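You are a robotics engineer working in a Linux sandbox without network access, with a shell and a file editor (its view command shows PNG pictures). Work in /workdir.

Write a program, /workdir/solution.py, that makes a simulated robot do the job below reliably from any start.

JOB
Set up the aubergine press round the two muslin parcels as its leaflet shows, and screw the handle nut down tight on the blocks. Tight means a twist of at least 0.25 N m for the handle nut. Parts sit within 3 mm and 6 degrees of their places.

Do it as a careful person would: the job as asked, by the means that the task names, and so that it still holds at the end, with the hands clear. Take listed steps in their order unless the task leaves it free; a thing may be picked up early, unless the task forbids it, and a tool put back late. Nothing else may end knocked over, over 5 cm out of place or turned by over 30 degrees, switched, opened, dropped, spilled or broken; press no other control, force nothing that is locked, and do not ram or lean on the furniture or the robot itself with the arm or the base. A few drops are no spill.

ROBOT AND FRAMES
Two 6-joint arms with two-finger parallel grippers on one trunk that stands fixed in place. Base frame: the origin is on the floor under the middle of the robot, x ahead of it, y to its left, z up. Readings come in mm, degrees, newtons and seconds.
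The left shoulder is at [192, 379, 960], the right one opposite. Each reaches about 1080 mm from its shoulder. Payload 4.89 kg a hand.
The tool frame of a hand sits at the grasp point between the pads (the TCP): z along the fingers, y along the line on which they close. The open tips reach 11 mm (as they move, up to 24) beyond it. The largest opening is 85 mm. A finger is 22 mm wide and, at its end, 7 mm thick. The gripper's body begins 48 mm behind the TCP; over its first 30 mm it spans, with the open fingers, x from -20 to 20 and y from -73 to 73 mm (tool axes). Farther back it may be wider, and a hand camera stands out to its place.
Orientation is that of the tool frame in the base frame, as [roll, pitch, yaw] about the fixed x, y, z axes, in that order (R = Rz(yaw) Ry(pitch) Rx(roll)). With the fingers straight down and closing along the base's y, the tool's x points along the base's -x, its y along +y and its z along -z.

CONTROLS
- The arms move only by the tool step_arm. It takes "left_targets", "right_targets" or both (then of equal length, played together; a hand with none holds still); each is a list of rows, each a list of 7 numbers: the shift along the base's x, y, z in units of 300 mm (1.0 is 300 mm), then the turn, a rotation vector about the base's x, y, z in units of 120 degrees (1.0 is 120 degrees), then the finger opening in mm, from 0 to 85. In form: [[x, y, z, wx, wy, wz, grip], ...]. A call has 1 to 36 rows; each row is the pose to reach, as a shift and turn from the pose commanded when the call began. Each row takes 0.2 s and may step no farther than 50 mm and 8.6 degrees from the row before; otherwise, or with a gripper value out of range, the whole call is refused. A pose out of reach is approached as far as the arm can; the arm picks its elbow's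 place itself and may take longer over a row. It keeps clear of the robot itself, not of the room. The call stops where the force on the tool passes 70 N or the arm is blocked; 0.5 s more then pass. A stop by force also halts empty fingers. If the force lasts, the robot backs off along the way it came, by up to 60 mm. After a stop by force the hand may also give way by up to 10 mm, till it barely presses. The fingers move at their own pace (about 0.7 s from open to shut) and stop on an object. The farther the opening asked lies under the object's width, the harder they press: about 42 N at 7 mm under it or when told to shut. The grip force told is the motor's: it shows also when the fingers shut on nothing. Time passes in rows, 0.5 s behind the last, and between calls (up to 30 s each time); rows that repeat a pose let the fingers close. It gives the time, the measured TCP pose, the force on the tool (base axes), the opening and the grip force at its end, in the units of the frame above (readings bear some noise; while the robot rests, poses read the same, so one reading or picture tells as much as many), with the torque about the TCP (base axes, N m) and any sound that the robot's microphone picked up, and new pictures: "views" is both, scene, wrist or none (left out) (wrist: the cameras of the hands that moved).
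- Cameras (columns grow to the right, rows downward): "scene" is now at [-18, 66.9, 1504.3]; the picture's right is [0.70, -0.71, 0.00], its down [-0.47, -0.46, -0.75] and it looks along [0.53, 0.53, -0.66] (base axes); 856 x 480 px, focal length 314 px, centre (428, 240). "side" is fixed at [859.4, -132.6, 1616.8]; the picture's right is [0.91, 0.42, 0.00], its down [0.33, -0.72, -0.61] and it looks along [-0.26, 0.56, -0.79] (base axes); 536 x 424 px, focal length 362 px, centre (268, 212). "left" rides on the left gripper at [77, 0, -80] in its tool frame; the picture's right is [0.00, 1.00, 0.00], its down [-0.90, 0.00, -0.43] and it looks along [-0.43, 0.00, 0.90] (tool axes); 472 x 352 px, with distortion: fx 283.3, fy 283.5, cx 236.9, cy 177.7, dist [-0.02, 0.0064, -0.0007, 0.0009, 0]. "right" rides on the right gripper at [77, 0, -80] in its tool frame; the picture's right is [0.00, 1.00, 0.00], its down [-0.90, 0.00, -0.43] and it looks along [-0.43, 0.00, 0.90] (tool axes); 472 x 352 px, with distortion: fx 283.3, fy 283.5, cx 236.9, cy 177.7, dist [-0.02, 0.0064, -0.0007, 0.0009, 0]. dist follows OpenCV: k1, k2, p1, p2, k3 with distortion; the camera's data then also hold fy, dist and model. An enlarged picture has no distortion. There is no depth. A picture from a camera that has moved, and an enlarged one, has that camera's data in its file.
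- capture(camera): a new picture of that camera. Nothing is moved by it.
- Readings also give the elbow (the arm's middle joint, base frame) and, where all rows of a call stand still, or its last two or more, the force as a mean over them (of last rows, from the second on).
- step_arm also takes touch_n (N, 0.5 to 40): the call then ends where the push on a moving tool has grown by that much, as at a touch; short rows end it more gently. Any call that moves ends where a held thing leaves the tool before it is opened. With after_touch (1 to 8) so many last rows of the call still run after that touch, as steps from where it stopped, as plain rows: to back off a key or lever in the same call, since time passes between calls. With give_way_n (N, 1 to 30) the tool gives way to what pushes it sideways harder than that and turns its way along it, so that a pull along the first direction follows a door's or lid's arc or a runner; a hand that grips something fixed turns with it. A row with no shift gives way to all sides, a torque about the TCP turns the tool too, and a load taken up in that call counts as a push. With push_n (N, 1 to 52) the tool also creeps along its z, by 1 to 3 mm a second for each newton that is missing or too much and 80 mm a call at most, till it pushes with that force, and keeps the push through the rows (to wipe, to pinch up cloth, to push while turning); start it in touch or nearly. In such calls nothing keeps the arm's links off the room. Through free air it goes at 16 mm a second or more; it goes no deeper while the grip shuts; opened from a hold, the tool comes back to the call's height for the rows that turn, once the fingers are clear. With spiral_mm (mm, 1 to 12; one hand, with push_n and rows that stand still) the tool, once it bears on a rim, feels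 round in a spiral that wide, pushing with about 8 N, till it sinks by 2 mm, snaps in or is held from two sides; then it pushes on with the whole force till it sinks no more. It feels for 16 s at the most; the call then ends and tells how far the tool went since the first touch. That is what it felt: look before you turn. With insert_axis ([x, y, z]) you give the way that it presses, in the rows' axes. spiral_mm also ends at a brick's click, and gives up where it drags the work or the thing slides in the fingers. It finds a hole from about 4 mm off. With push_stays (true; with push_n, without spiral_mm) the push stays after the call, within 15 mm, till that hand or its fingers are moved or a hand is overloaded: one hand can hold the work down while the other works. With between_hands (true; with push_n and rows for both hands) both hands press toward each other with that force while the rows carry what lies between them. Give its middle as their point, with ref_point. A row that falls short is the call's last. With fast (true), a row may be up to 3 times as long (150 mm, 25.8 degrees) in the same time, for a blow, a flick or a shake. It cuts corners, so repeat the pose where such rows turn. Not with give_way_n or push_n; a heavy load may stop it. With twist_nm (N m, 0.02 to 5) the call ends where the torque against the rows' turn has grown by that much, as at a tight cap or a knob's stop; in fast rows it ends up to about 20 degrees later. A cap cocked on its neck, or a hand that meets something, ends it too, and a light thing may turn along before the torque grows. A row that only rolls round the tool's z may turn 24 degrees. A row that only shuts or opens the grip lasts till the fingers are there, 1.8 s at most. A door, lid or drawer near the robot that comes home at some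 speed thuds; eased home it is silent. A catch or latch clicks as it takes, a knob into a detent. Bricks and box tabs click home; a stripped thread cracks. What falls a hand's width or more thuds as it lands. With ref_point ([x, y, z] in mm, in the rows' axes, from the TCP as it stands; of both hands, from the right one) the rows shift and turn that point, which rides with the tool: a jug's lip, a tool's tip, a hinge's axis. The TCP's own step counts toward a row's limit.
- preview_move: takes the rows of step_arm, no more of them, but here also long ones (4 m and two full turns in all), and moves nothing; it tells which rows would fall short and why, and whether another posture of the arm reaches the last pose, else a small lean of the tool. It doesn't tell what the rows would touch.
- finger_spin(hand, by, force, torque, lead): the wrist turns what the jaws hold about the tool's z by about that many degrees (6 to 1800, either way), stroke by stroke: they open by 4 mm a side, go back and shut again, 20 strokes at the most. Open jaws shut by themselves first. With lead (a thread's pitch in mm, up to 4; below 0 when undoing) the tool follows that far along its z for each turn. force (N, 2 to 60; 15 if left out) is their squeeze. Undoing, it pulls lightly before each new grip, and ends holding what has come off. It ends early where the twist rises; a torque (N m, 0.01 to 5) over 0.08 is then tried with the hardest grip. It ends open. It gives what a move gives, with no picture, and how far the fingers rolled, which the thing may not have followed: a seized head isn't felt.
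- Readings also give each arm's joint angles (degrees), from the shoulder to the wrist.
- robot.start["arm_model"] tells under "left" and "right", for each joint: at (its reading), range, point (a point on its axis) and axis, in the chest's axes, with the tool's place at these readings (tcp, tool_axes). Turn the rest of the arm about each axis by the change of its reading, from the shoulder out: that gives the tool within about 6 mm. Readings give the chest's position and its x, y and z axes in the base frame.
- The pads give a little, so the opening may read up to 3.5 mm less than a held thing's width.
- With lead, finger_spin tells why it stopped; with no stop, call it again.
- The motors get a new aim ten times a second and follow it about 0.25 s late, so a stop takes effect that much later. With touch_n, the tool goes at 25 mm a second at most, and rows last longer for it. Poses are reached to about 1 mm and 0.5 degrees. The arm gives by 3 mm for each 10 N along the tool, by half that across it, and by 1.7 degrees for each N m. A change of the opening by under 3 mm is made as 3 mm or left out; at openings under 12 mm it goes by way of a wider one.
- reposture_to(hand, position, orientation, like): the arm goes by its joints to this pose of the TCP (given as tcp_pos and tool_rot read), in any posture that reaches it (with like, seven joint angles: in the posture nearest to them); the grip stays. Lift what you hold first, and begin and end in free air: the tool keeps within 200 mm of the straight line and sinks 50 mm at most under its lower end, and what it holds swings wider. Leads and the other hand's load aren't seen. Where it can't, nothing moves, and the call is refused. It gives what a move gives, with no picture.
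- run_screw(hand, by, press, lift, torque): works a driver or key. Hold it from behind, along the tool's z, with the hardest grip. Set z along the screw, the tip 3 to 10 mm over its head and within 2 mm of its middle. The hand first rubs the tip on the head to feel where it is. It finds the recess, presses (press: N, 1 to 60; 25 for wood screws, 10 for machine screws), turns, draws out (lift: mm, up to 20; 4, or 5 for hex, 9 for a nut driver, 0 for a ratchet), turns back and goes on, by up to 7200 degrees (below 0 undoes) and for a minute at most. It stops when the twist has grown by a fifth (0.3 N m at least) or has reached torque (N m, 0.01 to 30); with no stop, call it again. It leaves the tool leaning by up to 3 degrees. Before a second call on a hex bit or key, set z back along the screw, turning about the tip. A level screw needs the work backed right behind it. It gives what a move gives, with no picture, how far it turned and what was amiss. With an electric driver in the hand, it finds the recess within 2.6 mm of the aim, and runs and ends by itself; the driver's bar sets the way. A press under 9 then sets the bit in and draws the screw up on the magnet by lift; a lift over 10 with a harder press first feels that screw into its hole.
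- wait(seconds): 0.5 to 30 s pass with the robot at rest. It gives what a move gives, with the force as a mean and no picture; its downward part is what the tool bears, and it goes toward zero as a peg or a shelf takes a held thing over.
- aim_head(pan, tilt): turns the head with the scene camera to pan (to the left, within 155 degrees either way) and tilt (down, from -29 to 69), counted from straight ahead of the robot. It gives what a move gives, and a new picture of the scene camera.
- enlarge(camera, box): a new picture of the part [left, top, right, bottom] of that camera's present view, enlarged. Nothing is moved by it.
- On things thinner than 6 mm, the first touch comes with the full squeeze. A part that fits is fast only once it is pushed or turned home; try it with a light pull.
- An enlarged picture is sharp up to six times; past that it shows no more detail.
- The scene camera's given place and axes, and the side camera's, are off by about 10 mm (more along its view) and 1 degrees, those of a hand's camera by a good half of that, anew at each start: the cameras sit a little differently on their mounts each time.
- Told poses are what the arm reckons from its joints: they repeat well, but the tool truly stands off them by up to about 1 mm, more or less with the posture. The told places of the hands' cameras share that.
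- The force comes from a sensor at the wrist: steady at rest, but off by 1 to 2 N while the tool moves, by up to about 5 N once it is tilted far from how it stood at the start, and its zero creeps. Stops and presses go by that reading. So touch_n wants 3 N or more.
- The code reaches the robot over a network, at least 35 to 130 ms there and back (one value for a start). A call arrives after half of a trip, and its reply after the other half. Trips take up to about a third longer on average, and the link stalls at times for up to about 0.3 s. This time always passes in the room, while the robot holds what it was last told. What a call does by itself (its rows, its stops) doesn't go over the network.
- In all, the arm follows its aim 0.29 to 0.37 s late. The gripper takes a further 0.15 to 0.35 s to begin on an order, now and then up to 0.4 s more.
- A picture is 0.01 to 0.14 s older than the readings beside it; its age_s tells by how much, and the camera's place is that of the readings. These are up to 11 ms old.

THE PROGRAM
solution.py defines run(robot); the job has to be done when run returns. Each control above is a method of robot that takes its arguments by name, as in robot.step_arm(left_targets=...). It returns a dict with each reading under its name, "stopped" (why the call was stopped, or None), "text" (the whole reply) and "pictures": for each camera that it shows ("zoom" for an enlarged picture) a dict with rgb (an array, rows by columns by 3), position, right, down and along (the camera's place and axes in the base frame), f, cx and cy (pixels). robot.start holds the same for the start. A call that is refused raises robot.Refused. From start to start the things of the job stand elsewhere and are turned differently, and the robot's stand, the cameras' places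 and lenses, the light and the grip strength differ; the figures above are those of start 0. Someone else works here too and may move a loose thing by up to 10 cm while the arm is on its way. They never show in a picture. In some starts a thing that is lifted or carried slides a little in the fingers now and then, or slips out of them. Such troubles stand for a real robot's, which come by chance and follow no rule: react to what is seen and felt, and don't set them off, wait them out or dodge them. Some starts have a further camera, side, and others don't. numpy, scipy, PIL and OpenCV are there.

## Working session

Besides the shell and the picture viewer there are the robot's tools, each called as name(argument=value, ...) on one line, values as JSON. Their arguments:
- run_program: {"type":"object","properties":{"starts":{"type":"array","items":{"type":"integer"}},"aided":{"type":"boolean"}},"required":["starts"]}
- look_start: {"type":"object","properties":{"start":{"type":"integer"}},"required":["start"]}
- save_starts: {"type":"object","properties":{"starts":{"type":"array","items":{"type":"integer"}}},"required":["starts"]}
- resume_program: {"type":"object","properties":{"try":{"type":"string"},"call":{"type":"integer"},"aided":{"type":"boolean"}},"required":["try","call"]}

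Start 0 reads:
time: 0.0
left_tcp_pos: [315.7, 787.8, 1079.4]
left_tool_rot: [180.0, 0.0, -180.0]
left_force: [0.0, 0.0, 0.0]
left_torque: [0.0, 0.0, 0.0]
left_gripper_width: 85.1
left_gripper_force: 0.0
left_joint angles: [-72.6, -8.1, 0.0, 106.8, 98.7, 90.0, -72.6]
left_elbow: [49.0, 361.1, 1380.9]
right_tcp_pos: [471.5, 50.9, 987.4]
right_tool_rot: [-179.8, 0.1, 179.8]
right_force: [0.0, 0.0, 0.0]
right_torque: [0.0, 0.0, 0.0]
right_gripper_width: 85.1
right_gripper_force: 0.0
right_joint angles: [36.5, 19.5, 0.0, 90.1, 109.5, 90.2, 36.7]
right_elbow: [169.9, -330.0, 1360.9]
chest position: [-0.0, -0.1, 960.0]
chest axes: [[1.0, 0.0, 0.0], [0.0, 1.0, 0.0], [0.0, 0.0, 1.0]]
head pan, tilt: [44.5, 41.4]
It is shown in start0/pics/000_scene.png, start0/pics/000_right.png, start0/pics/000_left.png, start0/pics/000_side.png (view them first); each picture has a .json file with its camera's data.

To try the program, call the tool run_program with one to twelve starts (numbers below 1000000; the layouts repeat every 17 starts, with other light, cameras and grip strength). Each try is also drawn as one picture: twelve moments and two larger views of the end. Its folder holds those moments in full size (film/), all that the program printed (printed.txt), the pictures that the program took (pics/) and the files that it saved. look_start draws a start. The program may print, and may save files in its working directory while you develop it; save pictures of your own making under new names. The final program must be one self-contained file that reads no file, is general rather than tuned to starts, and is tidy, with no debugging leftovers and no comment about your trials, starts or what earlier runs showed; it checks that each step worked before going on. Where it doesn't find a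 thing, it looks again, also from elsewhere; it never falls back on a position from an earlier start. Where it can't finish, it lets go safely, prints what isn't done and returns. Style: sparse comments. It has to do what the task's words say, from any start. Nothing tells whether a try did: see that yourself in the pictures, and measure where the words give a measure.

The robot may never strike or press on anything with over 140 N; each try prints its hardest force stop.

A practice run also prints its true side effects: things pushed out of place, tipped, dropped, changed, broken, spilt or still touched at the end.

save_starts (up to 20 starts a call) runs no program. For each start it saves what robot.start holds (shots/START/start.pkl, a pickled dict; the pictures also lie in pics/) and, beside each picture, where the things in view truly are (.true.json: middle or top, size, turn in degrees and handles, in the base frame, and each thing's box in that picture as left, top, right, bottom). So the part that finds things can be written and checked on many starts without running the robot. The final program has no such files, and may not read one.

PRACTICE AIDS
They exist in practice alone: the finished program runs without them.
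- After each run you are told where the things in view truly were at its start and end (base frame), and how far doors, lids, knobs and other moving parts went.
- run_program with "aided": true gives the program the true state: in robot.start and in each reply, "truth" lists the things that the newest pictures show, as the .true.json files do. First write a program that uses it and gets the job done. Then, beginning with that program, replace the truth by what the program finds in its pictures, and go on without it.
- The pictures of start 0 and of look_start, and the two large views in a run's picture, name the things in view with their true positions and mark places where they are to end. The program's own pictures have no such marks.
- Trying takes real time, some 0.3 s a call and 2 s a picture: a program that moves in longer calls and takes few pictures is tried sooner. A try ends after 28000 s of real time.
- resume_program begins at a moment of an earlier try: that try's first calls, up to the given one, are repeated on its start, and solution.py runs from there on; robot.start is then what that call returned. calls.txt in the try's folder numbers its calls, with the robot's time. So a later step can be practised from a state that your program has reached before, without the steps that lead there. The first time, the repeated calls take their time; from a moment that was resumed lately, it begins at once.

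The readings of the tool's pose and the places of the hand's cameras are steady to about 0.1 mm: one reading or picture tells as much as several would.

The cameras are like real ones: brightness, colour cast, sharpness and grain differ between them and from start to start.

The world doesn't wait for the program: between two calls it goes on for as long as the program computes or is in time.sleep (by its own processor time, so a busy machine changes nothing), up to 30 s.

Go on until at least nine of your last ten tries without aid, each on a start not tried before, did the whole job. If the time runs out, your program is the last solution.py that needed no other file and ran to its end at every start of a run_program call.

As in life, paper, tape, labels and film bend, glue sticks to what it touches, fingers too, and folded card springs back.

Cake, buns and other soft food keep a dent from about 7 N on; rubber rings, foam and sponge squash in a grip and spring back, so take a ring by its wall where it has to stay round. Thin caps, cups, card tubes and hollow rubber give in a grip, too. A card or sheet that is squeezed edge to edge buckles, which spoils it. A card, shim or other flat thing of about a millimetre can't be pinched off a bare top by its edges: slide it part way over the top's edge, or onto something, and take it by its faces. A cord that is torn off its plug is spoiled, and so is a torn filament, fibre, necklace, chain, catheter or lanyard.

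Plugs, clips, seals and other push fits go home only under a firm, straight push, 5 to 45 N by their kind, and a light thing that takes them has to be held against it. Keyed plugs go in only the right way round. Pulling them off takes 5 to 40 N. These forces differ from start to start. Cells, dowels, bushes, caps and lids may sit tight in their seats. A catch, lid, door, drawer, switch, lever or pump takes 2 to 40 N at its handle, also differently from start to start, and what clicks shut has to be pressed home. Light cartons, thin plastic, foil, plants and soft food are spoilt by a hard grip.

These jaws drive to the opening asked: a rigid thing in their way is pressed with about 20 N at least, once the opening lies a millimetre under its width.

```bash
cd /workdir; ls -laR . | head -50; for f in start0/pics/*.json; do echo $f; cat $f; echo; done; nproc; python3 -c "import cv2,scipy,numpy;print(cv2.__version__,scipy.__version__,numpy.__version__)"
```

```text
.:
total 16
drwxr-xr-x  4 agent agent 4096 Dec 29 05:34 .
drwxr-xr-x 22 root  root  4096 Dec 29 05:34 ..
drwxr-xr-x  2 agent agent 4096 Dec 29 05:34 pics
drwxr-xr-x  3 agent agent 4096 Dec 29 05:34 start0

./pics:
total 8
drwxr-xr-x 2 agent agent 4096 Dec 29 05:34 .
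drwxr-xr-x 4 agent agent 4096 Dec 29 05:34 ..

./start0:
total 12
drwxr-xr-x 3 agent agent 4096 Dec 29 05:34 .
drwxr-xr-x 4 agent agent 4096 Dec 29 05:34 ..
drwxr-xr-x 2 agent agent 4096 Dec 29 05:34 pics

./start0/pics:
total 1552
drwxr-xr-x 2 agent agent   4096 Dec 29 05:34 .
drwxr-xr-x 3 agent agent   4096 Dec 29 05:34 ..
-rw-r--r-- 1 agent agent    271 Jan  1  1970 000_left.json
-rw-r--r-- 1 agent agent 265010 Jan  1  1970 000_left.png
-rw-r--r-- 1 agent agent    271 Jan  1  1970 000_right.json
-rw-r--r-- 1 agent agent 232257 Jan  1  1970 000_right.png
-rw-r--r-- 1 agent agent    195 Jan  1  1970 000_scene.json
-rw-r--r-- 1 agent agent 651497 Jan  1  1970 000_scene.png
-rw-r--r-- 1 agent agent    193 Jan  1  1970 000_side.json
-rw-r--r-- 1 agent agent 409294 Jan  1  1970 000_side.png
start0/pics/000_left.json
{"position": [238.7, 786.4, 1159.5], "right": [0.0012, 1.0, -0.0001], "down": [0.9027, -0.001, 0.4302], "along": [0.4302, -0.0006, -0.9027], "f": 283.3, "cx": 236.9, "cy": 177.7, "fy": 283.5, "dist": [-0.02, 0.0064, -0.0007, 0.0009, 0], "model": "radial", "age_s": 0.024}
start0/pics/000_right.json
{"position": [394.5, 50.9, 1067.4], "right": [0.0042, 1.0, -0.0022], "down": [0.9022, -0.0029, 0.4313], "along": [0.4312, -0.0038, -0.9022], "f": 283.3, "cx": 236.9, "cy": 177.7, "fy": 283.5, "dist": [-0.02, 0.0064, -0.0007, 0.0009, 0], "model": "radial", "age_s": 0.041}
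start0/pics/000_scene.json
{"position": [-18.0, 66.9, 1504.3], "right": [0.7014, -0.7127, 0.0], "down": [-0.4713, -0.4638, -0.7502], "along": [0.5347, 0.5262, -0.6612], "f": 314.1, "cx": 428.0, "cy": 240.0, "age_s": 0.045}
start0/pics/000_side.json
{"position": [859.4, -132.6, 1616.8], "right": [0.9089, 0.417, 0.0], "down": [0.3295, -0.7181, -0.6131], "along": [-0.2556, 0.5572, -0.79], "f": 362.4, "cx": 268.0, "cy": 212.0, "age_s": 0.091}
2
4.12.0 1.16.1 2.3.5
```

View /workdir/start0/pics/000_scene.png

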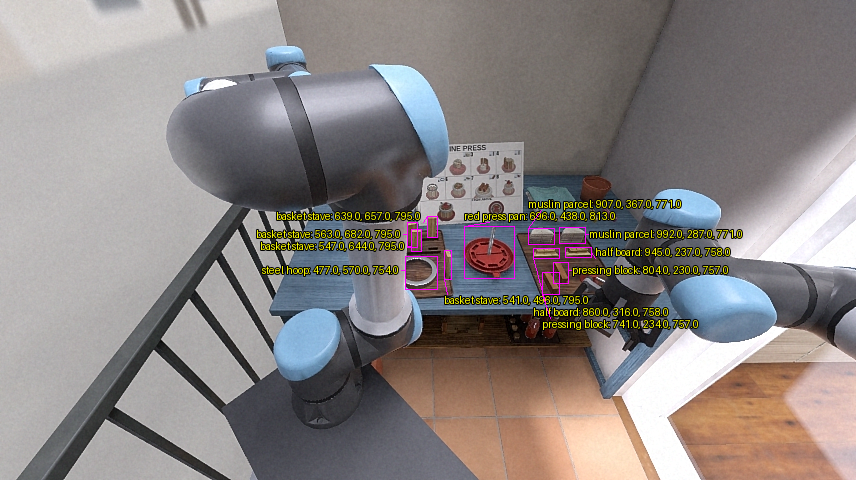

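View /workdir/start0/pics/000_right.png

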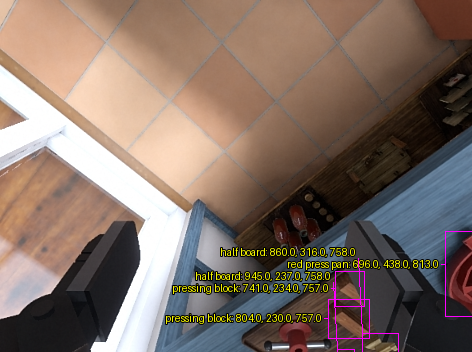

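View /workdir/start0/pics/000_left.png

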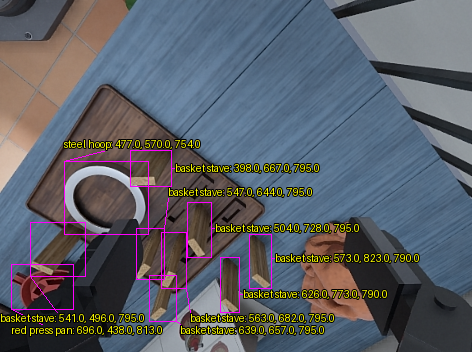

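View /workdir/start0/pics/000_side.png

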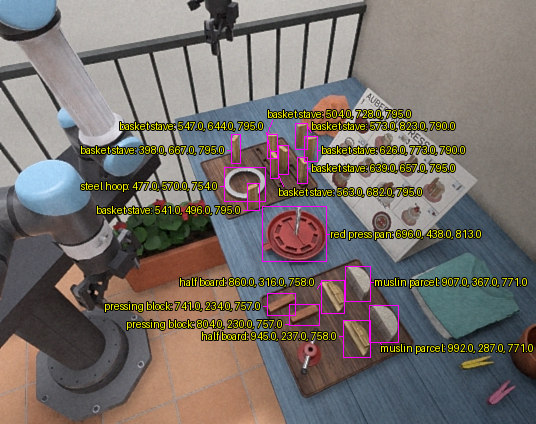

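save_starts(starts=[0,1,2,3,4,5,6,7,8,9,10,11,12,13,14,15,16])

```text
shots/0: start.pkl, pics/000_scene.true.json, pics/000_right.true.json, pics/000_left.true.json, pics/000_side.true.json
shots/1: start.pkl, pics/000_scene.true.json, pics/000_right.true.json, pics/000_left.true.json, pics/000_side.true.json
shots/2: start.pkl, pics/000_scene.true.json, pics/000_right.true.json, pics/000_left.true.json, pics/000_side.true.json
shots/3: start.pkl, pics/000_scene.true.json, pics/000_right.true.json, pics/000_left.true.json, pics/000_side.true.json
shots/4: start.pkl, pics/000_scene.true.json, pics/000_right.true.json, pics/000_left.true.json, pics/000_side.true.json
shots/5: start.pkl, pics/000_scene.true.json, pics/000_right.true.json, pics/000_left.true.json, pics/000_side.true.json
shots/6: start.pkl, pics/000_scene.true.json, pics/000_right.true.json, pics/000_left.true.json, pics/000_side.true.json
shots/7: start.pkl, pics/000_scene.true.json, pics/000_right.true.json, pics/000_left.true.json, pics/000_side.true.json
shots/8: start.pkl, pics/000_scene.true.json, pics/000_right.true.json, pics/000_left.true.json, pics/000_side.true.json
shots/9: start.pkl, pics/000_scene.true.json, pics/000_right.true.json, pics/000_left.true.json, pics/000_side.true.json
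shots/10: start.pkl, pics/000_scene.true.json, pics/000_right.true.json, pics/000_left.true.json, pics/000_side.true.json
shots/11: start.pkl, pics/000_scene.true.json, pics/000_right.true.json, pics/000_left.true.json, pics/000_side.true.json
shots/12: start.pkl, pics/000_scene.true.json, pics/000_right.true.json, pics/000_left.true.json, pics/000_side.true.json
shots/13: start.pkl, pics/000_scene.true.json, pics/000_right.true.json, pics/000_left.true.json, pics/000_side.true.json
shots/14: start.pkl, pics/000_scene.true.json, pics/000_right.true.json, pics/000_left.true.json, pics/000_side.true.json
shots/15: start.pkl, pics/000_scene.true.json, pics/000_right.true.json, pics/000_left.true.json, pics/000_side.true.json
shots/16: start.pkl, pics/000_scene.true.json, pics/000_right.true.json, pics/000_left.true.json, pics/000_side.true.json
```

```bash
cd /workdir; ls -R shots | head -30; cat shots/0/pics/*side*.true.json
```

```text
shots:
0
1
10
11
12
13
14
15
16
2
3
4
5
6
7
8
9

shots/0:
pics
start.pkl

shots/0/pics:
000_left.json
000_left.png
000_left.true.json
000_right.json
000_right.png
000_right.true.json
{"time_s": 0.0, "things": [{"name": "red press pan", "centre": [696.0, 438.0, 813.0], "size": [173.0, 190.0, 146.0], "yaw": -39.0, "tilt": 0, "foot_top_z": [740.0, 886.0], "box": [262, 206, 326, 261]}, {"name": "basket stave", "centre": [398.0, 667.0, 795.0], "size": [32.0, 12.0, 100.0], "yaw": 91.0, "tilt": 0, "foot_top_z": [745.0, 845.0], "box": [231, 134, 240, 163]}, {"name": "basket stave", "centre": [563.0, 682.0, 795.0], "size": [32.0, 12.0, 100.0], "yaw": 152.0, "tilt": 0, "foot_top_z": [745.0, 845.0], "box": [278, 145, 288, 174]}, {"name": "basket stave", "centre": [547.0, 644.0, 795.0], "size": [32.0, 12.0, 100.0], "yaw": -41.0, "tilt": 0, "foot_top_z":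 [745.0, 845.0], "box": [270, 151, 278, 178]}, {"name": "basket stave", "centre": [541.0, 496.0, 795.0], "size": [32.0, 12.0, 100.0], "yaw": -124.0, "tilt": 0, "foot_top_z": [745.0, 845.0], "box": [247, 183, 259, 210]}, {"name": "basket stave", "centre": [573.0, 823.0, 790.0], "size": [32.0, 12.0, 100.0], "yaw": -137.0, "tilt": 0, "foot_top_z": [740.0, 840.0], "box": [295, 123, 307, 149]}, {"name": "basket stave", "centre": [504.0, 728.0, 795.0], "size": [32.0, 12.0, 100.0], "yaw": 27.0, "tilt": 0, "foot_top_z": [745.0, 845.0], "box": [267, 134, 277, 158]}, {"name": "basket stave", "centre": [626.0, 773.0, 790.0], "size": [32.0, 12.0, 100.0], "yaw": -141.0, "tilt": 0, "foot_top_z": [740.0, 840.0], "box": [304, 136, 317, 161]}, {"name": "basket stave", "centre": [639.0, 657.0, 795.0], "size": [32.0, 12.0, 100.0], "yaw": -41.0, "tilt": 0, "foot_top_z": [745.0, 845.0], "box": [297, 157, 307, 183]}, {"name": "steel hoop", "centre": [477.0, 570.0, 754.0], "size": [134.0, 134.0, 19.0], "yaw": -125.0, "tilt": 0, "foot_top_z": [745.0, 764.0], "box": [224, 167, 265, 201]}, {"name": "muslin parcel", "centre": [907.0, 367.0, 771.0], "size": [86.0, 36.0, 52.0], "yaw": -43.0, "tilt": 0, "foot_top_z": [745.0, 797.0], "box": [345, 266, 370, 301]}, {"name": "half board", "centre": [860.0, 316.0, 758.0], "size": [90.0, 38.0, 26.0], "yaw": -43.0, "tilt": 0, "foot_top_z": [745.0, 771.0], "box": [321, 280, 344, 313]}, {"name": "pressing block", "centre": [741.0, 234.0, 757.0], "size": [20.0, 72.0, 24.0], "yaw": 141.0, "tilt": 0, "foot_top_z": [745.0, 769.0], "box": [267, 293, 295, 315]}, {"name": "muslin parcel", "centre": [992.0, 287.0, 771.0], "size": [86.0, 36.0, 52.0], "yaw": -43.0, "tilt": 0, "foot_top_z": [745.0, 797.0], "box": [369, 305, 398, 342]}, {"name": "half board", "centre": [945.0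, 237.0, 758.0], "size": [90.0, 38.0, 26.0], "yaw": -43.0, "tilt": 0, "foot_top_z": [745.0, 771.0], "box": [343, 320, 370, 357]}, {"name": "pressing block", "centre": [804.0, 230.0, 757.0], "size": [20.0, 72.0, 24.0], "yaw": -43.0, "tilt": 0, "foot_top_z": [745.0, 769.0], "box": [289, 304, 319, 325]}]}
```

```bash
cd /workdir; cat > solution.py <<'E'
import numpy as np
from PIL import Image
def run(robot):
    print(robot.start.keys())
    print(robot.start['text'])
    print(robot.start['arm_model'])
    print(robot.start.get('truth'))
    r=robot.enlarge(camera='side',box=[320,80,490,250])
    r=robot.enlarge(camera='side',box=[370,140,480,250])
    r=robot.enlarge(camera='side',box=[330,85,440,195])
    r=robot.enlarge(camera='scene',box=[415,135,530,230])
    r=robot.enlarge(camera='side',box=[250,195,340,270])
    r=robot.enlarge(camera='side',box=[250,250,420,400])
    r=robot.enlarge(camera='side',box=[200,110,330,220])
    print(r)
E
python3 - <<'E'
from PIL import Image
import glob
W=Image.new('RGB',(856*3,480*3))
for k in range(2):
    for i in range(9):
        s=k*9+i
        if s>16: break
        W.paste(Image.open(f'/workdir/shots/{s}/pics/000_scene.png'),((i%3)*856,(i//3)*480))
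    W.save(f'/workdir/m{k}.png')
E
```

```text
(no output)
```

run_program(starts=[0], aided=true)

```text
start 0: the program ran to its end; ended at 1 s after 7 calls; force stops 0; side effects: none; picture: runs/002_start0/film.png
truly, at the start (base frame, mm): red press pan middle [696.0, 438.0, 813.0], turned -39.0 degrees; basket stave middle [398.0, 667.0, 795.0], turned 91.0 degrees; basket stave middle [563.0, 682.0, 795.0], turned 152.0 degrees; basket stave middle [547.0, 644.0, 795.0], turned -41.0 degrees; basket stave middle [541.0, 496.0, 795.0], turned -124.0 degrees; basket stave middle [573.0, 823.0, 790.0], turned -137.0 degrees; basket stave middle [504.0, 728.0, 795.0], turned 27.0 degrees; basket stave middle [626.0, 773.0, 790.0], turned -141.0 degrees; basket stave middle [639.0, 657.0, 795.0], turned -41.0 degrees; steel hoop middle [477.0, 570.0, 754.0], turned -125.0 degrees; muslin parcel middle [907.0, 367.0, 771.0], turned -43.0 degrees; half board middle [860.0, 316.0, 758.0], turned -43.0 degrees; pressing block middle [741.0, 234.0, 757.0], turned 141.0 degrees; muslin parcel middle [992.0, 287.0, 771.0], turned -43.0 degrees; half board middle [945.0, 237.0, 758.0], turned -43.0 degrees; pressing block middle [804.0, 230.0, 757.0], turned -43.0 degrees
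truly, at the end (base frame, mm): red press pan middle [696.0, 438.0, 813.0], turned -39.0 degrees; basket stave middle [398.0, 667.0, 795.0], turned 91.0 degrees; basket stave middle [563.0, 682.0, 795.0], turned 152.0 degrees; basket stave middle [547.0, 644.0, 795.0], turned -41.0 degrees; basket stave middle [541.0, 496.0, 795.0], turned -124.0 degrees; basket stave middle [573.0, 823.0, 790.0], turned -137.0 degrees; basket stave middle [504.0, 728.0, 795.0], turned 27.0 degrees; basket stave middle [626.0, 773.0, 790.0], turned -141.0 degrees; basket stave middle [639.0, 657.0, 795.0], turned -41.0 degrees; steel hoop middle [477.0, 570.0, 754.0], turned -125.0 degrees; muslin parcel middle [907.0, 367.0, 771.0], turned -43.0 degrees; half board middle [860.0, 316.0, 758.0], turned -43.0 degrees; pressing block middle [741.0, 234.0, 757.0], turned 141.0 degrees; muslin parcel middle [992.0, 287.0, 771.0], turned -43.0 degrees; half board middle [945.0, 237.0, 758.0], turned -43.0 degrees; pressing block middle [804.0, 230.0, 757.0], turned -43.0 degrees
, 'yaw': -141.0, 'tilt': 0, 'foot_top_z': [740.0, 840.0]}, {'name': 'basket stave', 'centre': [639.0, 657.0, 795.0], 'size': [32.0, 12.0, 100.0], 'yaw': -41.0, 'tilt': 0, 'foot_top_z': [745.0, 845.0]}, {'name': 'steel hoop', 'centre': [477.0, 570.0, 754.0], 'size': [134.0, 134.0, 19.0], 'yaw': -125.0, 'tilt': 0, 'foot_top_z': [745.0, 764.0]}, {'name': 'muslin parcel', 'centre': [907.0, 367.0, 771.0], 'size': [86.0, 36.0, 52.0], 'yaw': -43.0, 'tilt': 0, 'foot_top_z': [745.0, 797.0]}, {'name': 'half board', 'centre': [860.0, 316.0, 758.0], 'size': [90.0, 38.0, 26.0], 'yaw': -43.0, 'tilt': 0, 'foot_top_z': [745.0, 771.0]}, {'name': 'pressing block', 'centre': [741.0, 234.0, 757.0], 'size': [20.0, 72.0, 24.0], 'yaw':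 141.0, 'tilt': 0, 'foot_top_z': [745.0, 769.0]}, {'name': 'muslin parcel', 'centre': [992.0, 287.0, 771.0], 'size': [86.0, 36.0, 52.0], 'yaw': -43.0, 'tilt': 0, 'foot_top_z': [745.0, 797.0]}, {'name': 'half board', 'centre': [945.0, 237.0, 758.0], 'size': [90.0, 38.0, 26.0], 'yaw': -43.0, 'tilt': 0, 'foot_top_z': [745.0, 771.0]}, {'name': 'pressing block', 'centre': [804.0, 230.0, 757.0], 'size': [20.0, 72.0, 24.0], 'yaw': -43.0, 'tilt': 0, 'foot_top_z': [745.0, 769.0]}], 'pictures': {'zoom': {'position': array([ 859.4, -132.6, 1616.8]), 'right': array([0.9089, 0.417 , 0.    ]), 'down': array([ 0.3295, -0.7181, -0.6131]), 'along': array([-0.2556,  0.5572, -0.79  ]), 'f': 1396.7, 'cx': 279.6, 'cy': 393.2, 'age_s': 0.079, 'rgb': array([[[ 15,  18,  15],
        [ 16,  19,  18],
        [ 16,  18,  19],
        ...,
        [159,  95,  75],
        [166, 106,  82],
        [177, 113,  89]],

       [[ 16,  18,  16],
        [ 15,  19,  18],
        [ 17,  21,  20],
        ...,
        [158,  97,  74],
        [161, 102,  78],
        [165, 103,  80]],

       [[ 20,  20,  19],
        [ 17,  18,  20],
        [ 16,  19,  18],
        ...,
        [159,  99,  75],
        [157,  97,  75],
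        [161, 102,  79]],

       ...,

       [[ 29,  42,  23],
        [ 27,  40,  24],
        [ 29,  42,  28],
        ...,
        [ 92, 112, 130],
        [ 89, 109, 127],
        [ 92, 112, 127]],

       [[ 34,  45,  27],
        [ 30,  41,  25],
        [ 35,  44,  30],
        ...,
        [ 92, 111, 130],
        [ 87, 106, 127],
        [ 93, 111, 129]],

       [[ 33,  42,  28],
        [ 32,  42,  29],
        [ 37,  46,  32],
        ...,
        [ 93, 113, 132],
        [ 92, 111, 129],
        [ 94, 110, 129]]], shape=(424, 536, 3), dtype=uint8)}}}
```

View /workdir/m0.png

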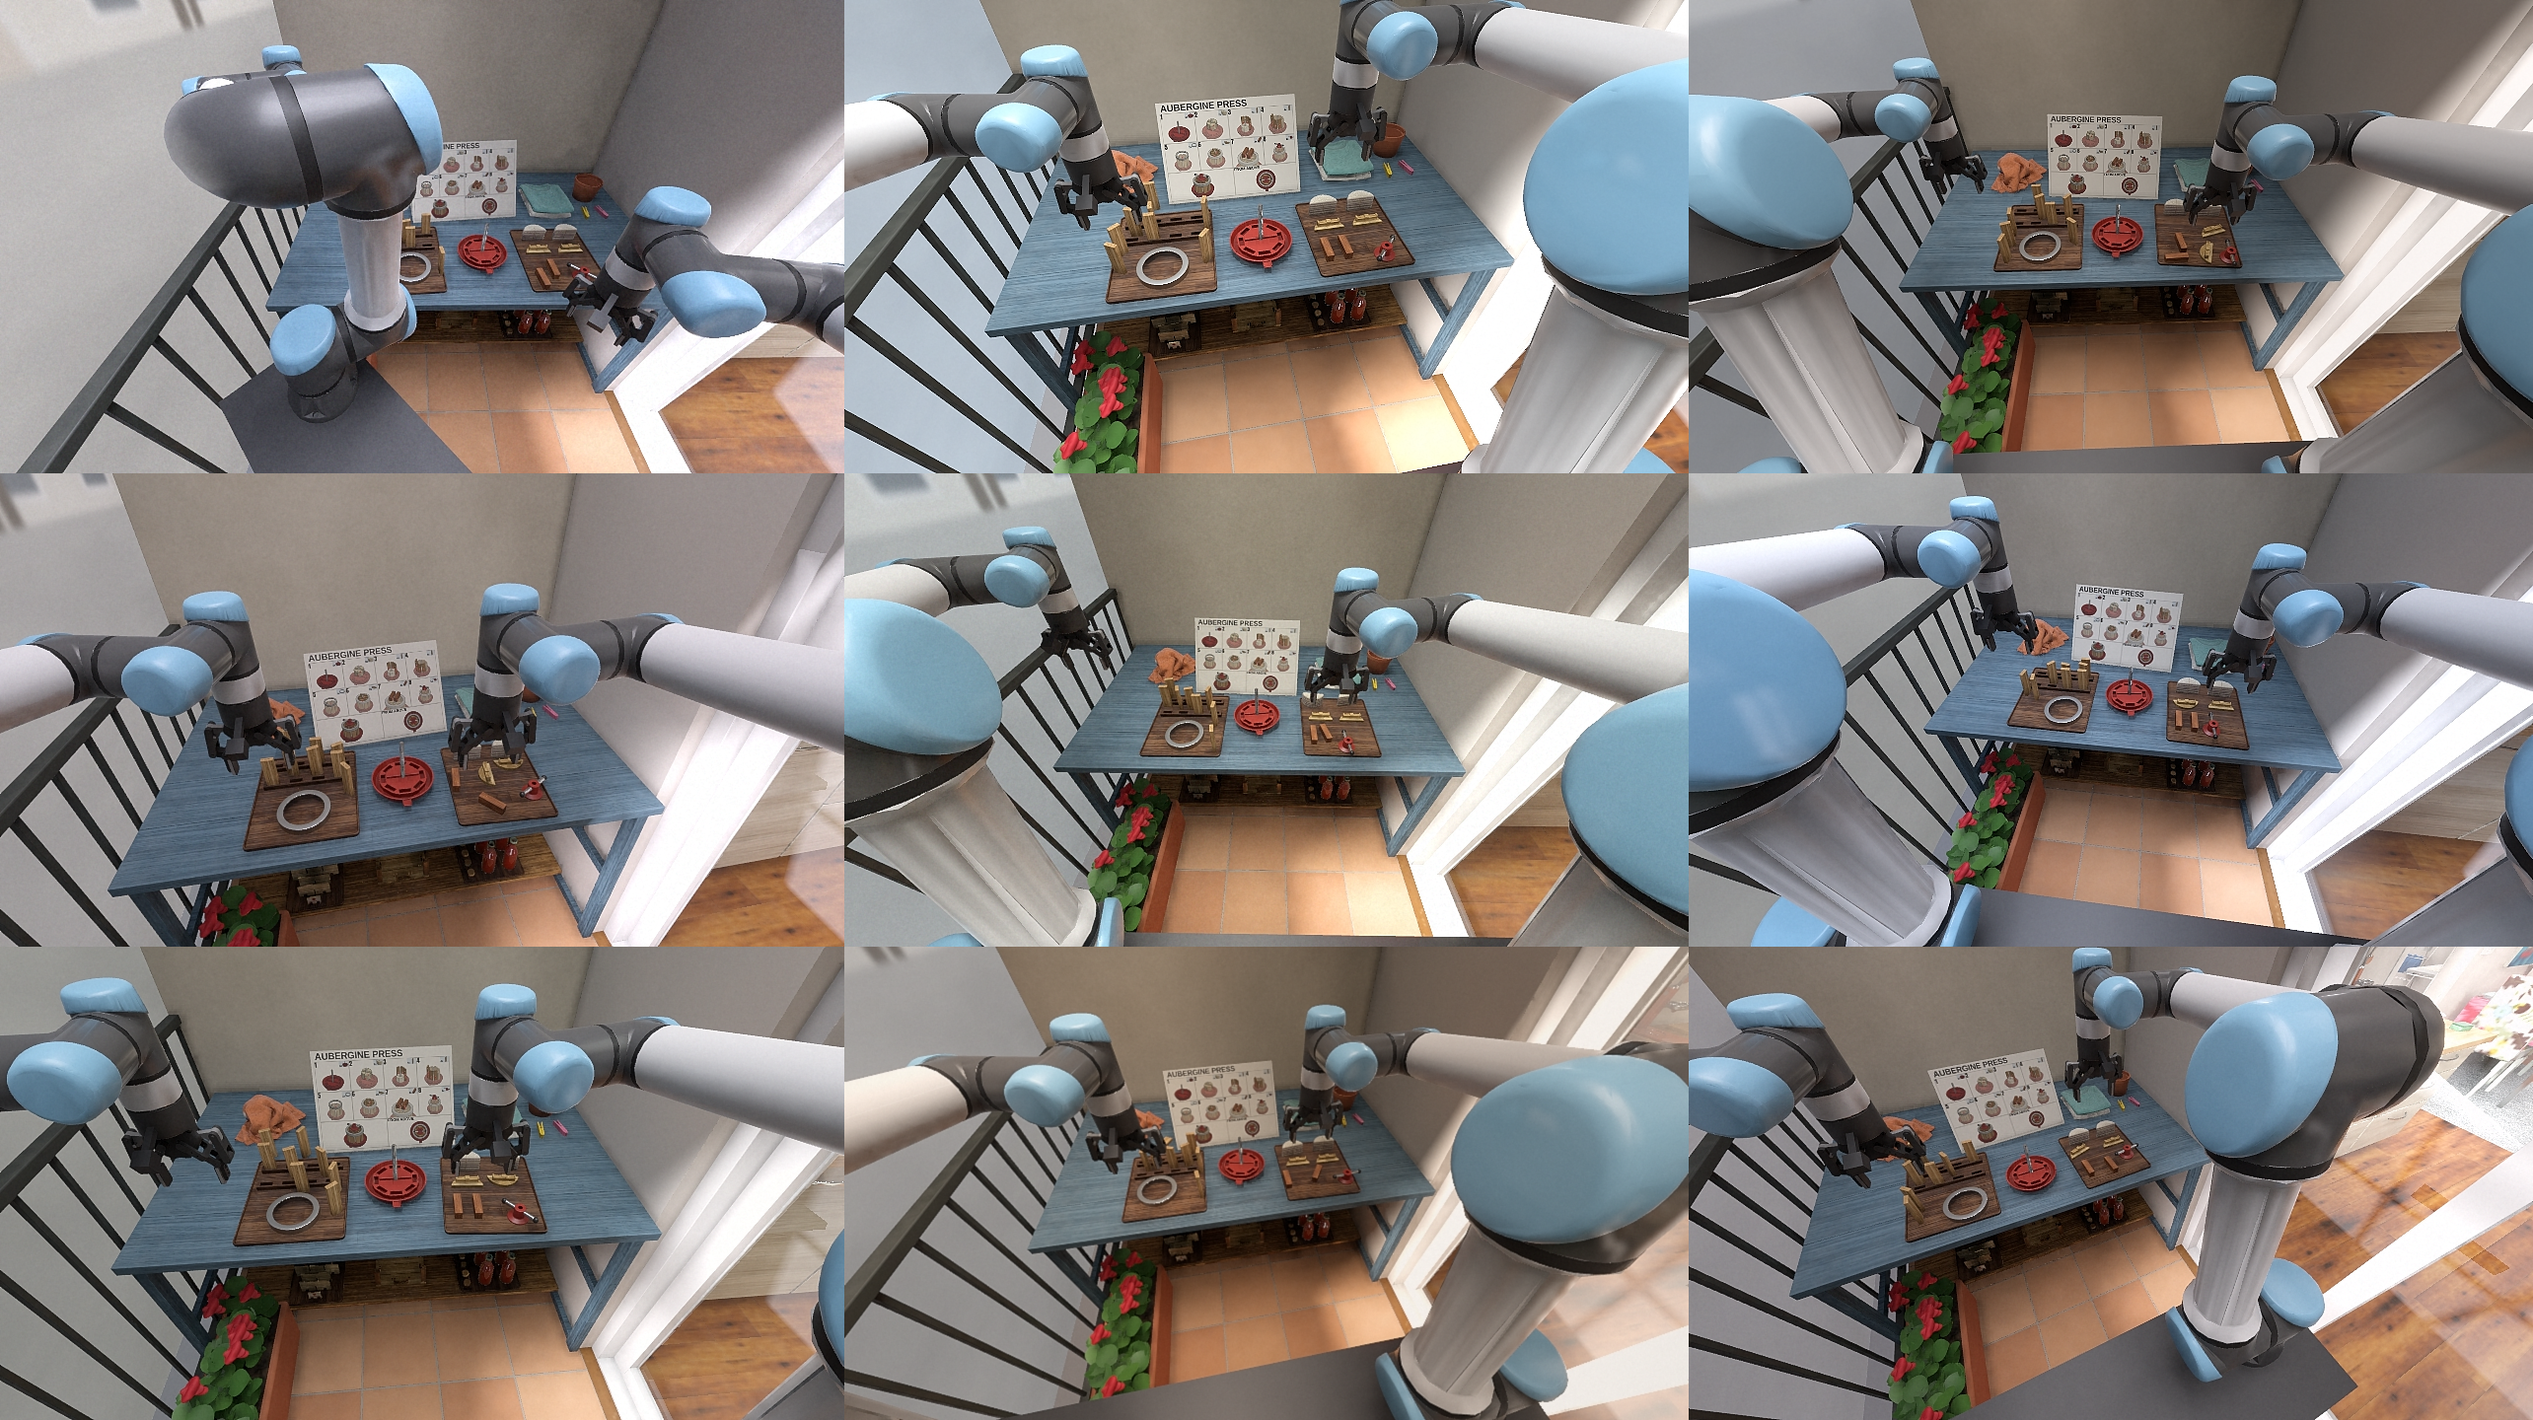

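```bash
cd /workdir; ls runs/002_start0 runs/002_start0/pics; head -c 5000 runs/002_start0/printed.txt; cat > solution.py <<'E'
import numpy as np
def run(robot):
    r=robot.enlarge(camera='scene',box=[305,90,465,215])
    r=robot.enlarge(camera='scene',box=[310,105,390,150])
    r=robot.enlarge(camera='scene',box=[385,105,465,150])
    r=robot.enlarge(camera='scene',box=[312,138,392,183])
    r=robot.enlarge(camera='scene',box=[385,138,465,183])
    r=robot.enlarge(camera='scene',box=[320,168,400,213])
    r=robot.enlarge(camera='scene',box=[385,168,465,213])
    r=robot.enlarge(camera='scene',box=[350,195,460,270])
    r=robot.enlarge(camera='scene',box=[440,200,570,300])
    r=robot.enlarge(camera='scene',box=[220,175,370,310])
E
```

```text
runs/002_start0:
calls.txt
film
film.png
pics
printed.txt
solution.py

runs/002_start0/pics:
000_left.json
000_left.png
000_right.json
000_right.png
000_scene.json
000_scene.png
000_side.json
000_side.png
001_zoom.json
001_zoom.png
002_zoom.json
002_zoom.png
003_zoom.json
003_zoom.png
004_zoom.json
004_zoom.png
005_zoom.json
005_zoom.png
006_zoom.json
006_zoom.png
007_zoom.json
007_zoom.png
dict_keys(['stopped', 'text', 'time', 'left_tcp_pos', 'left_tool_rot', 'left_force', 'left_torque', 'left_gripper_width', 'left_gripper_force', 'left_joint angles', 'left_elbow', 'right_tcp_pos', 'right_tool_rot', 'right_force', 'right_torque', 'right_gripper_width', 'right_gripper_force', 'right_joint angles', 'right_elbow', 'chest position', 'chest axes', 'head pan, tilt', 'truth', 'pictures', 'arm_model'])
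time: 0.0
left_tcp_pos: [315.7, 787.8, 1079.4]
left_tool_rot: [180.0, 0.0, -180.0]
left_force: [0.0, 0.0, 0.0]
left_torque: [0.0, 0.0, 0.0]
left_gripper_width: 85.1
left_gripper_force: 0.0
left_joint angles: [-72.6, -8.1, 0.0, 106.8, 98.7, 90.0, -72.6]
left_elbow: [49.0, 361.1, 1380.9]
right_tcp_pos: [471.5, 50.9, 987.4]
right_tool_rot: [-179.8, 0.1, 179.8]
right_force: [0.0, 0.0, 0.0]
right_torque: [0.0, 0.0, 0.0]
right_gripper_width: 85.1
right_gripper_force: 0.0
right_joint angles: [36.5, 19.5, 0.0, 90.1, 109.5, 90.2, 36.7]
right_elbow: [169.9, -330.0, 1360.9]
chest position: [-0.0, -0.1, 960.0]
chest axes: [[1.0, 0.0, 0.0], [0.0, 1.0, 0.0], [0.0, 0.0, 1.0]]
head pan, tilt: [44.5, 41.4]
{'left': {'at': [-72.61, -8.13, 0.0, 106.84, 98.67, 89.97, -72.63], 'range': [[-170.0, 170.0], [-95.0, 112.0], [0.0, 0.0], [2.0, 164.0], [-66.0, 273.0], [-170.0, 170.0], [-175.0, 175.0]], 'point': [[60.0, 420.0, 0.0], [191.7, 378.8, 0.0], [191.7, 378.8, 0.0], [48.7, 360.6, 420.7], [164.5, 730.3, 361.4], [285.7, 692.4, 361.4], [315.6, 787.7, 261.3]], 'axis': [[0.0, 0.0, -1.0], [-0.9543, 0.2989, 0.0], [0.0, 0.0, 0.0], [-0.9543, 0.2989, 0.0], [0.9543, -0.2989, 0.0], [0.2989, 0.9543, -0.0007], [-0.0002, 0.0008, 1.0]], 'slides': [False, False, False, False, False, False, False], 'tcp': [315.7, 787.6, 119.3], 'tool_axes': [[-1.0, 0.0004, -0.0002], [0.0004, 1.0, -0.0008], [0.0002, -0.0008, -1.0]]}, 'right': {'at': [36.54, 19.48, 0.0, 90.07, 109.53, 90.17, 36.74], 'range': [[-170.0, 170.0], [-95.0, 112.0], [0.0, 0.0], [2.0, 164.0], [-66.0, 273.0], [-170.0, 170.0], [-175.0, 175.0]], 'point': [[60.0, -420.0, 0.0], [-22.2, -309.1, 0.0], [-22.2, -309.1, 0.0], [169.7, -330.0, 400.7], [466.5, -110.1, 269.4], [390.9, -8.0, 269.4], [471.4, 51.2, 169.4]], 'axis': [[0.0, 0.0, 1.0], [-0.5954, 0.8035, 0.0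], [0.0, 0.0, 0.0], [-0.5954, 0.8035, 0.0], [0.5954, -0.8035, 0.0], [-0.8035, -0.5954, 0.0005], [0.0014, -0.0027, -1.0]], 'slides': [False, False, False, False, False, False, False], 'tcp': [471.6, 50.9, 27.4], 'tool_axes': [[-1.0, 0.0036, -0.0014], [0.0036, 1.0, -0.0027], [0.0014, -0.0027, -1.0]]}}
[{'name': 'red press pan', 'centre': [696.0, 438.0, 813.0], 'size': [173.0, 190.0, 146.0], 'yaw': -39.0, 'tilt': 0, 'foot_top_z': [740.0, 886.0]}, {'name': 'basket stave', 'centre': [398.0, 667.0, 795.0], 'size': [32.0, 12.0, 100.0], 'yaw': 91.0, 'tilt': 0, 'foot_top_z': [745.0, 845.0]}, {'name': 'basket stave', 'centre': [563.0, 682.0, 795.0], 'size': [32.0, 12.0, 100.0], 'yaw': 152.0, 'tilt': 0, 'foot_top_z': [745.0, 845.0]}, {'name': 'basket stave', 'centre': [547.0, 644.0, 795.0], 'size': [32.0, 12.0, 100.0], 'yaw': -41.0, 'tilt': 0, 'foot_top_z': [745.0, 845.0]}, {'name': 'basket stave', 'centre': [541.0, 496.0, 795.0], 'size': [32.0, 12.0, 100.0], 'yaw': -124.0, 'tilt': 0, 'foot_top_z': [745.0, 845.0]}, {'name': 'basket stave', 'centre': [573.0, 823.0, 790.0], 'size': [32.0, 12.0, 100.0], 'yaw': -137.0, 'tilt': 0, 'foot_top_z': [740.0, 840.0]}, {'name': 'basket stave', 'centre': [504.0, 728.0, 795.0], 'size': [32.0, 12.0, 100.0], 'yaw': 27.0, 'tilt': 0, 'foot_top_z': [745.0, 845.0]}, {'name': 'basket stave', 'centre': [626.0, 773.0, 790.0], 'size': [32.0, 12.0, 100.0], 'yaw': -141.0, 'tilt': 0, 'foot_top_z': [740.0, 840.0]}, {'name': 'basket stave', 'centre': [639.0, 657.0, 795.0], 'size': [32.0, 12.0, 100.0], 'yaw': -41.0, 'tilt': 0, 'foot_top_z': [745.0, 845.0]}, {'name': 'steel hoop', 'centre': [477.0, 570.0, 754.0], 'size': [134.0, 134.0, 19.0], 'yaw': -125.0, 'tilt': 0, 'foot_top_z': [745.0, 764.0]}, {'name': 'muslin parcel', 'centre': [907.0, 367.0, 771.0], 'size':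 [86.0, 36.0, 52.0], 'yaw': -43.0, 'tilt': 0, 'foot_top_z': [745.0, 797.0]}, {'name': 'half board', 'centre': [860.0, 316.0, 758.0], 'size': [90.0, 38.0, 26.0], 'yaw': -43.0, 'tilt': 0, 'foot_top_z': [745.0, 771.0]}, {'name': 'pressing block', 'centre': [741.0, 234.0, 757.0], 'size': [20.0, 72.0, 24.0], 'yaw': 141.0, 'tilt': 0, 'foot_top_z': [745.0, 769.0]}, {'name': 'muslin parcel', 'centre': [992.0, 287.0, 771.0], 'size': [86.0, 36.0, 52.0], 'yaw': -43.0, 'tilt': 0, 'foot_top_z': [745.0, 797.0]}, {'name': 'half board', 'centre': [945.0, 237.0, 758.0], 'size': [90.0, 38.0, 26.0], 'yaw': -43.0, 'tilt': 0, 'foot_top_z': [745.0, 771.0]}, {'name': 'pressing block', 'centre': [804.0, 230.0, 757.0], 'size': [20.0, 72.0, 24.0], 'yaw': -43.0, 'tilt': 0, 'foot_top_z': [745.0, 769.0]}]
{'stopped': None, 'text': '3.85 times; it has an f, cx and cy of its own', '3.85 times; it has an f, cx and cy of its own': '', 'truth': [{'name': 'red press pan', 'centre': [696.0, 438.0, 813.0],
```

run_program(starts=[6], aided=true)

```text
start 6: the program ran to its end; ended at 1 s after 10 calls; force stops 0; side effects: none; picture: runs/003_start6/film.png
truly, at the start (base frame, mm): red press pan middle [820.0, -15.0, 813.0], turned -90.0 degrees; basket stave middle [987.0, 253.0, 790.0], turned 150.0 degrees; basket stave middle [880.0, 184.0, 795.0], turned -134.0 degrees; basket stave middle [808.0, 146.0, 795.0], turned 161.0 degrees; basket stave middle [890.0, 271.0, 795.0], turned -67.0 degrees; basket stave middle [915.0, 342.0, 795.0], turned -90.0 degrees; basket stave middle [989.0, 357.0, 790.0], turned 111.0 degrees; basket stave middle [823.0, 239.0, 795.0], turned -89.0 degrees; basket stave middle [733.0, 142.0, 795.0], turned -51.0 degrees; steel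 hoop middle [732.0, 251.0, 754.0], turned -90.0 degrees; muslin parcel middle [888.0, -221.0, 771.0], turned -94.0 degrees; half board middle [819.0, -216.0, 758.0], turned -94.0 degrees; pressing block middle [720.0, -175.0, 757.0], turned -94.0 degrees; muslin parcel middle [894.0, -345.0, 771.0], turned -122.0 degrees; half board middle [812.0, -320.0, 758.0], turned 82.0 degrees; pressing block middle [716.0, -226.0, 757.0], turned -94.0 degrees
truly, at the end (base frame, mm): red press pan middle [820.0, -15.0, 813.0], turned -90.0 degrees; basket stave middle [987.0, 253.0, 790.0], turned 150.0 degrees; basket stave middle [880.0, 184.0, 795.0], turned -134.0 degrees; basket stave middle [808.0, 146.0, 795.0], turned 161.0 degrees; basket stave middle [890.0, 271.0, 795.0], turned -67.0 degrees; basket stave middle [915.0, 342.0, 795.0], turned -90.0 degrees; basket stave middle [989.0, 357.0, 790.0], turned 111.0 degrees; basket stave middle [823.0, 239.0, 795.0], turned -89.0 degrees; basket stave middle [733.0, 142.0, 795.0], turned -51.0 degrees; steel hoop middle [732.0, 251.0, 754.0], turned -90.0 degrees; muslin parcel middle [888.0, -221.0, 771.0], turned -94.0 degrees; half board middle [819.0, -216.0, 758.0], turned -94.0 degrees; pressing block middle [720.0, -175.0, 757.0], turned -94.0 degrees; muslin parcel middle [894.0, -345.0, 771.0], turned -122.0 degrees; half board middle [812.0, -320.0, 758.0], turned 82.0 degrees; pressing block middle [716.0, -226.0, 757.0], turned -94.0 degrees
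```

```bash
cd /workdir; python3 - <<'E'
from PIL import Image
ims=[Image.open(f'runs/003_start6/pics/{i:03d}_zoom.png') for i in range(1,11)]
print([i.size for i in ims])
W=Image.new('RGB',(856*2,480*3))
for i in range(6): W.paste(ims[i+1],((i%2)*856,(i//2)*480))
W.save('m0.png')
W=Image.new('RGB',(856*2,480*2))
for i,k in enumerate([0,7,8,9]): W.paste(ims[k],((i%2)*856,(i//2)*480))
W.save('m1.png')
E
```

```text
[(856, 480), (856, 480), (856, 480), (856, 480), (856, 480), (856, 480), (856, 480), (856, 480), (856, 480), (856, 480)]
```

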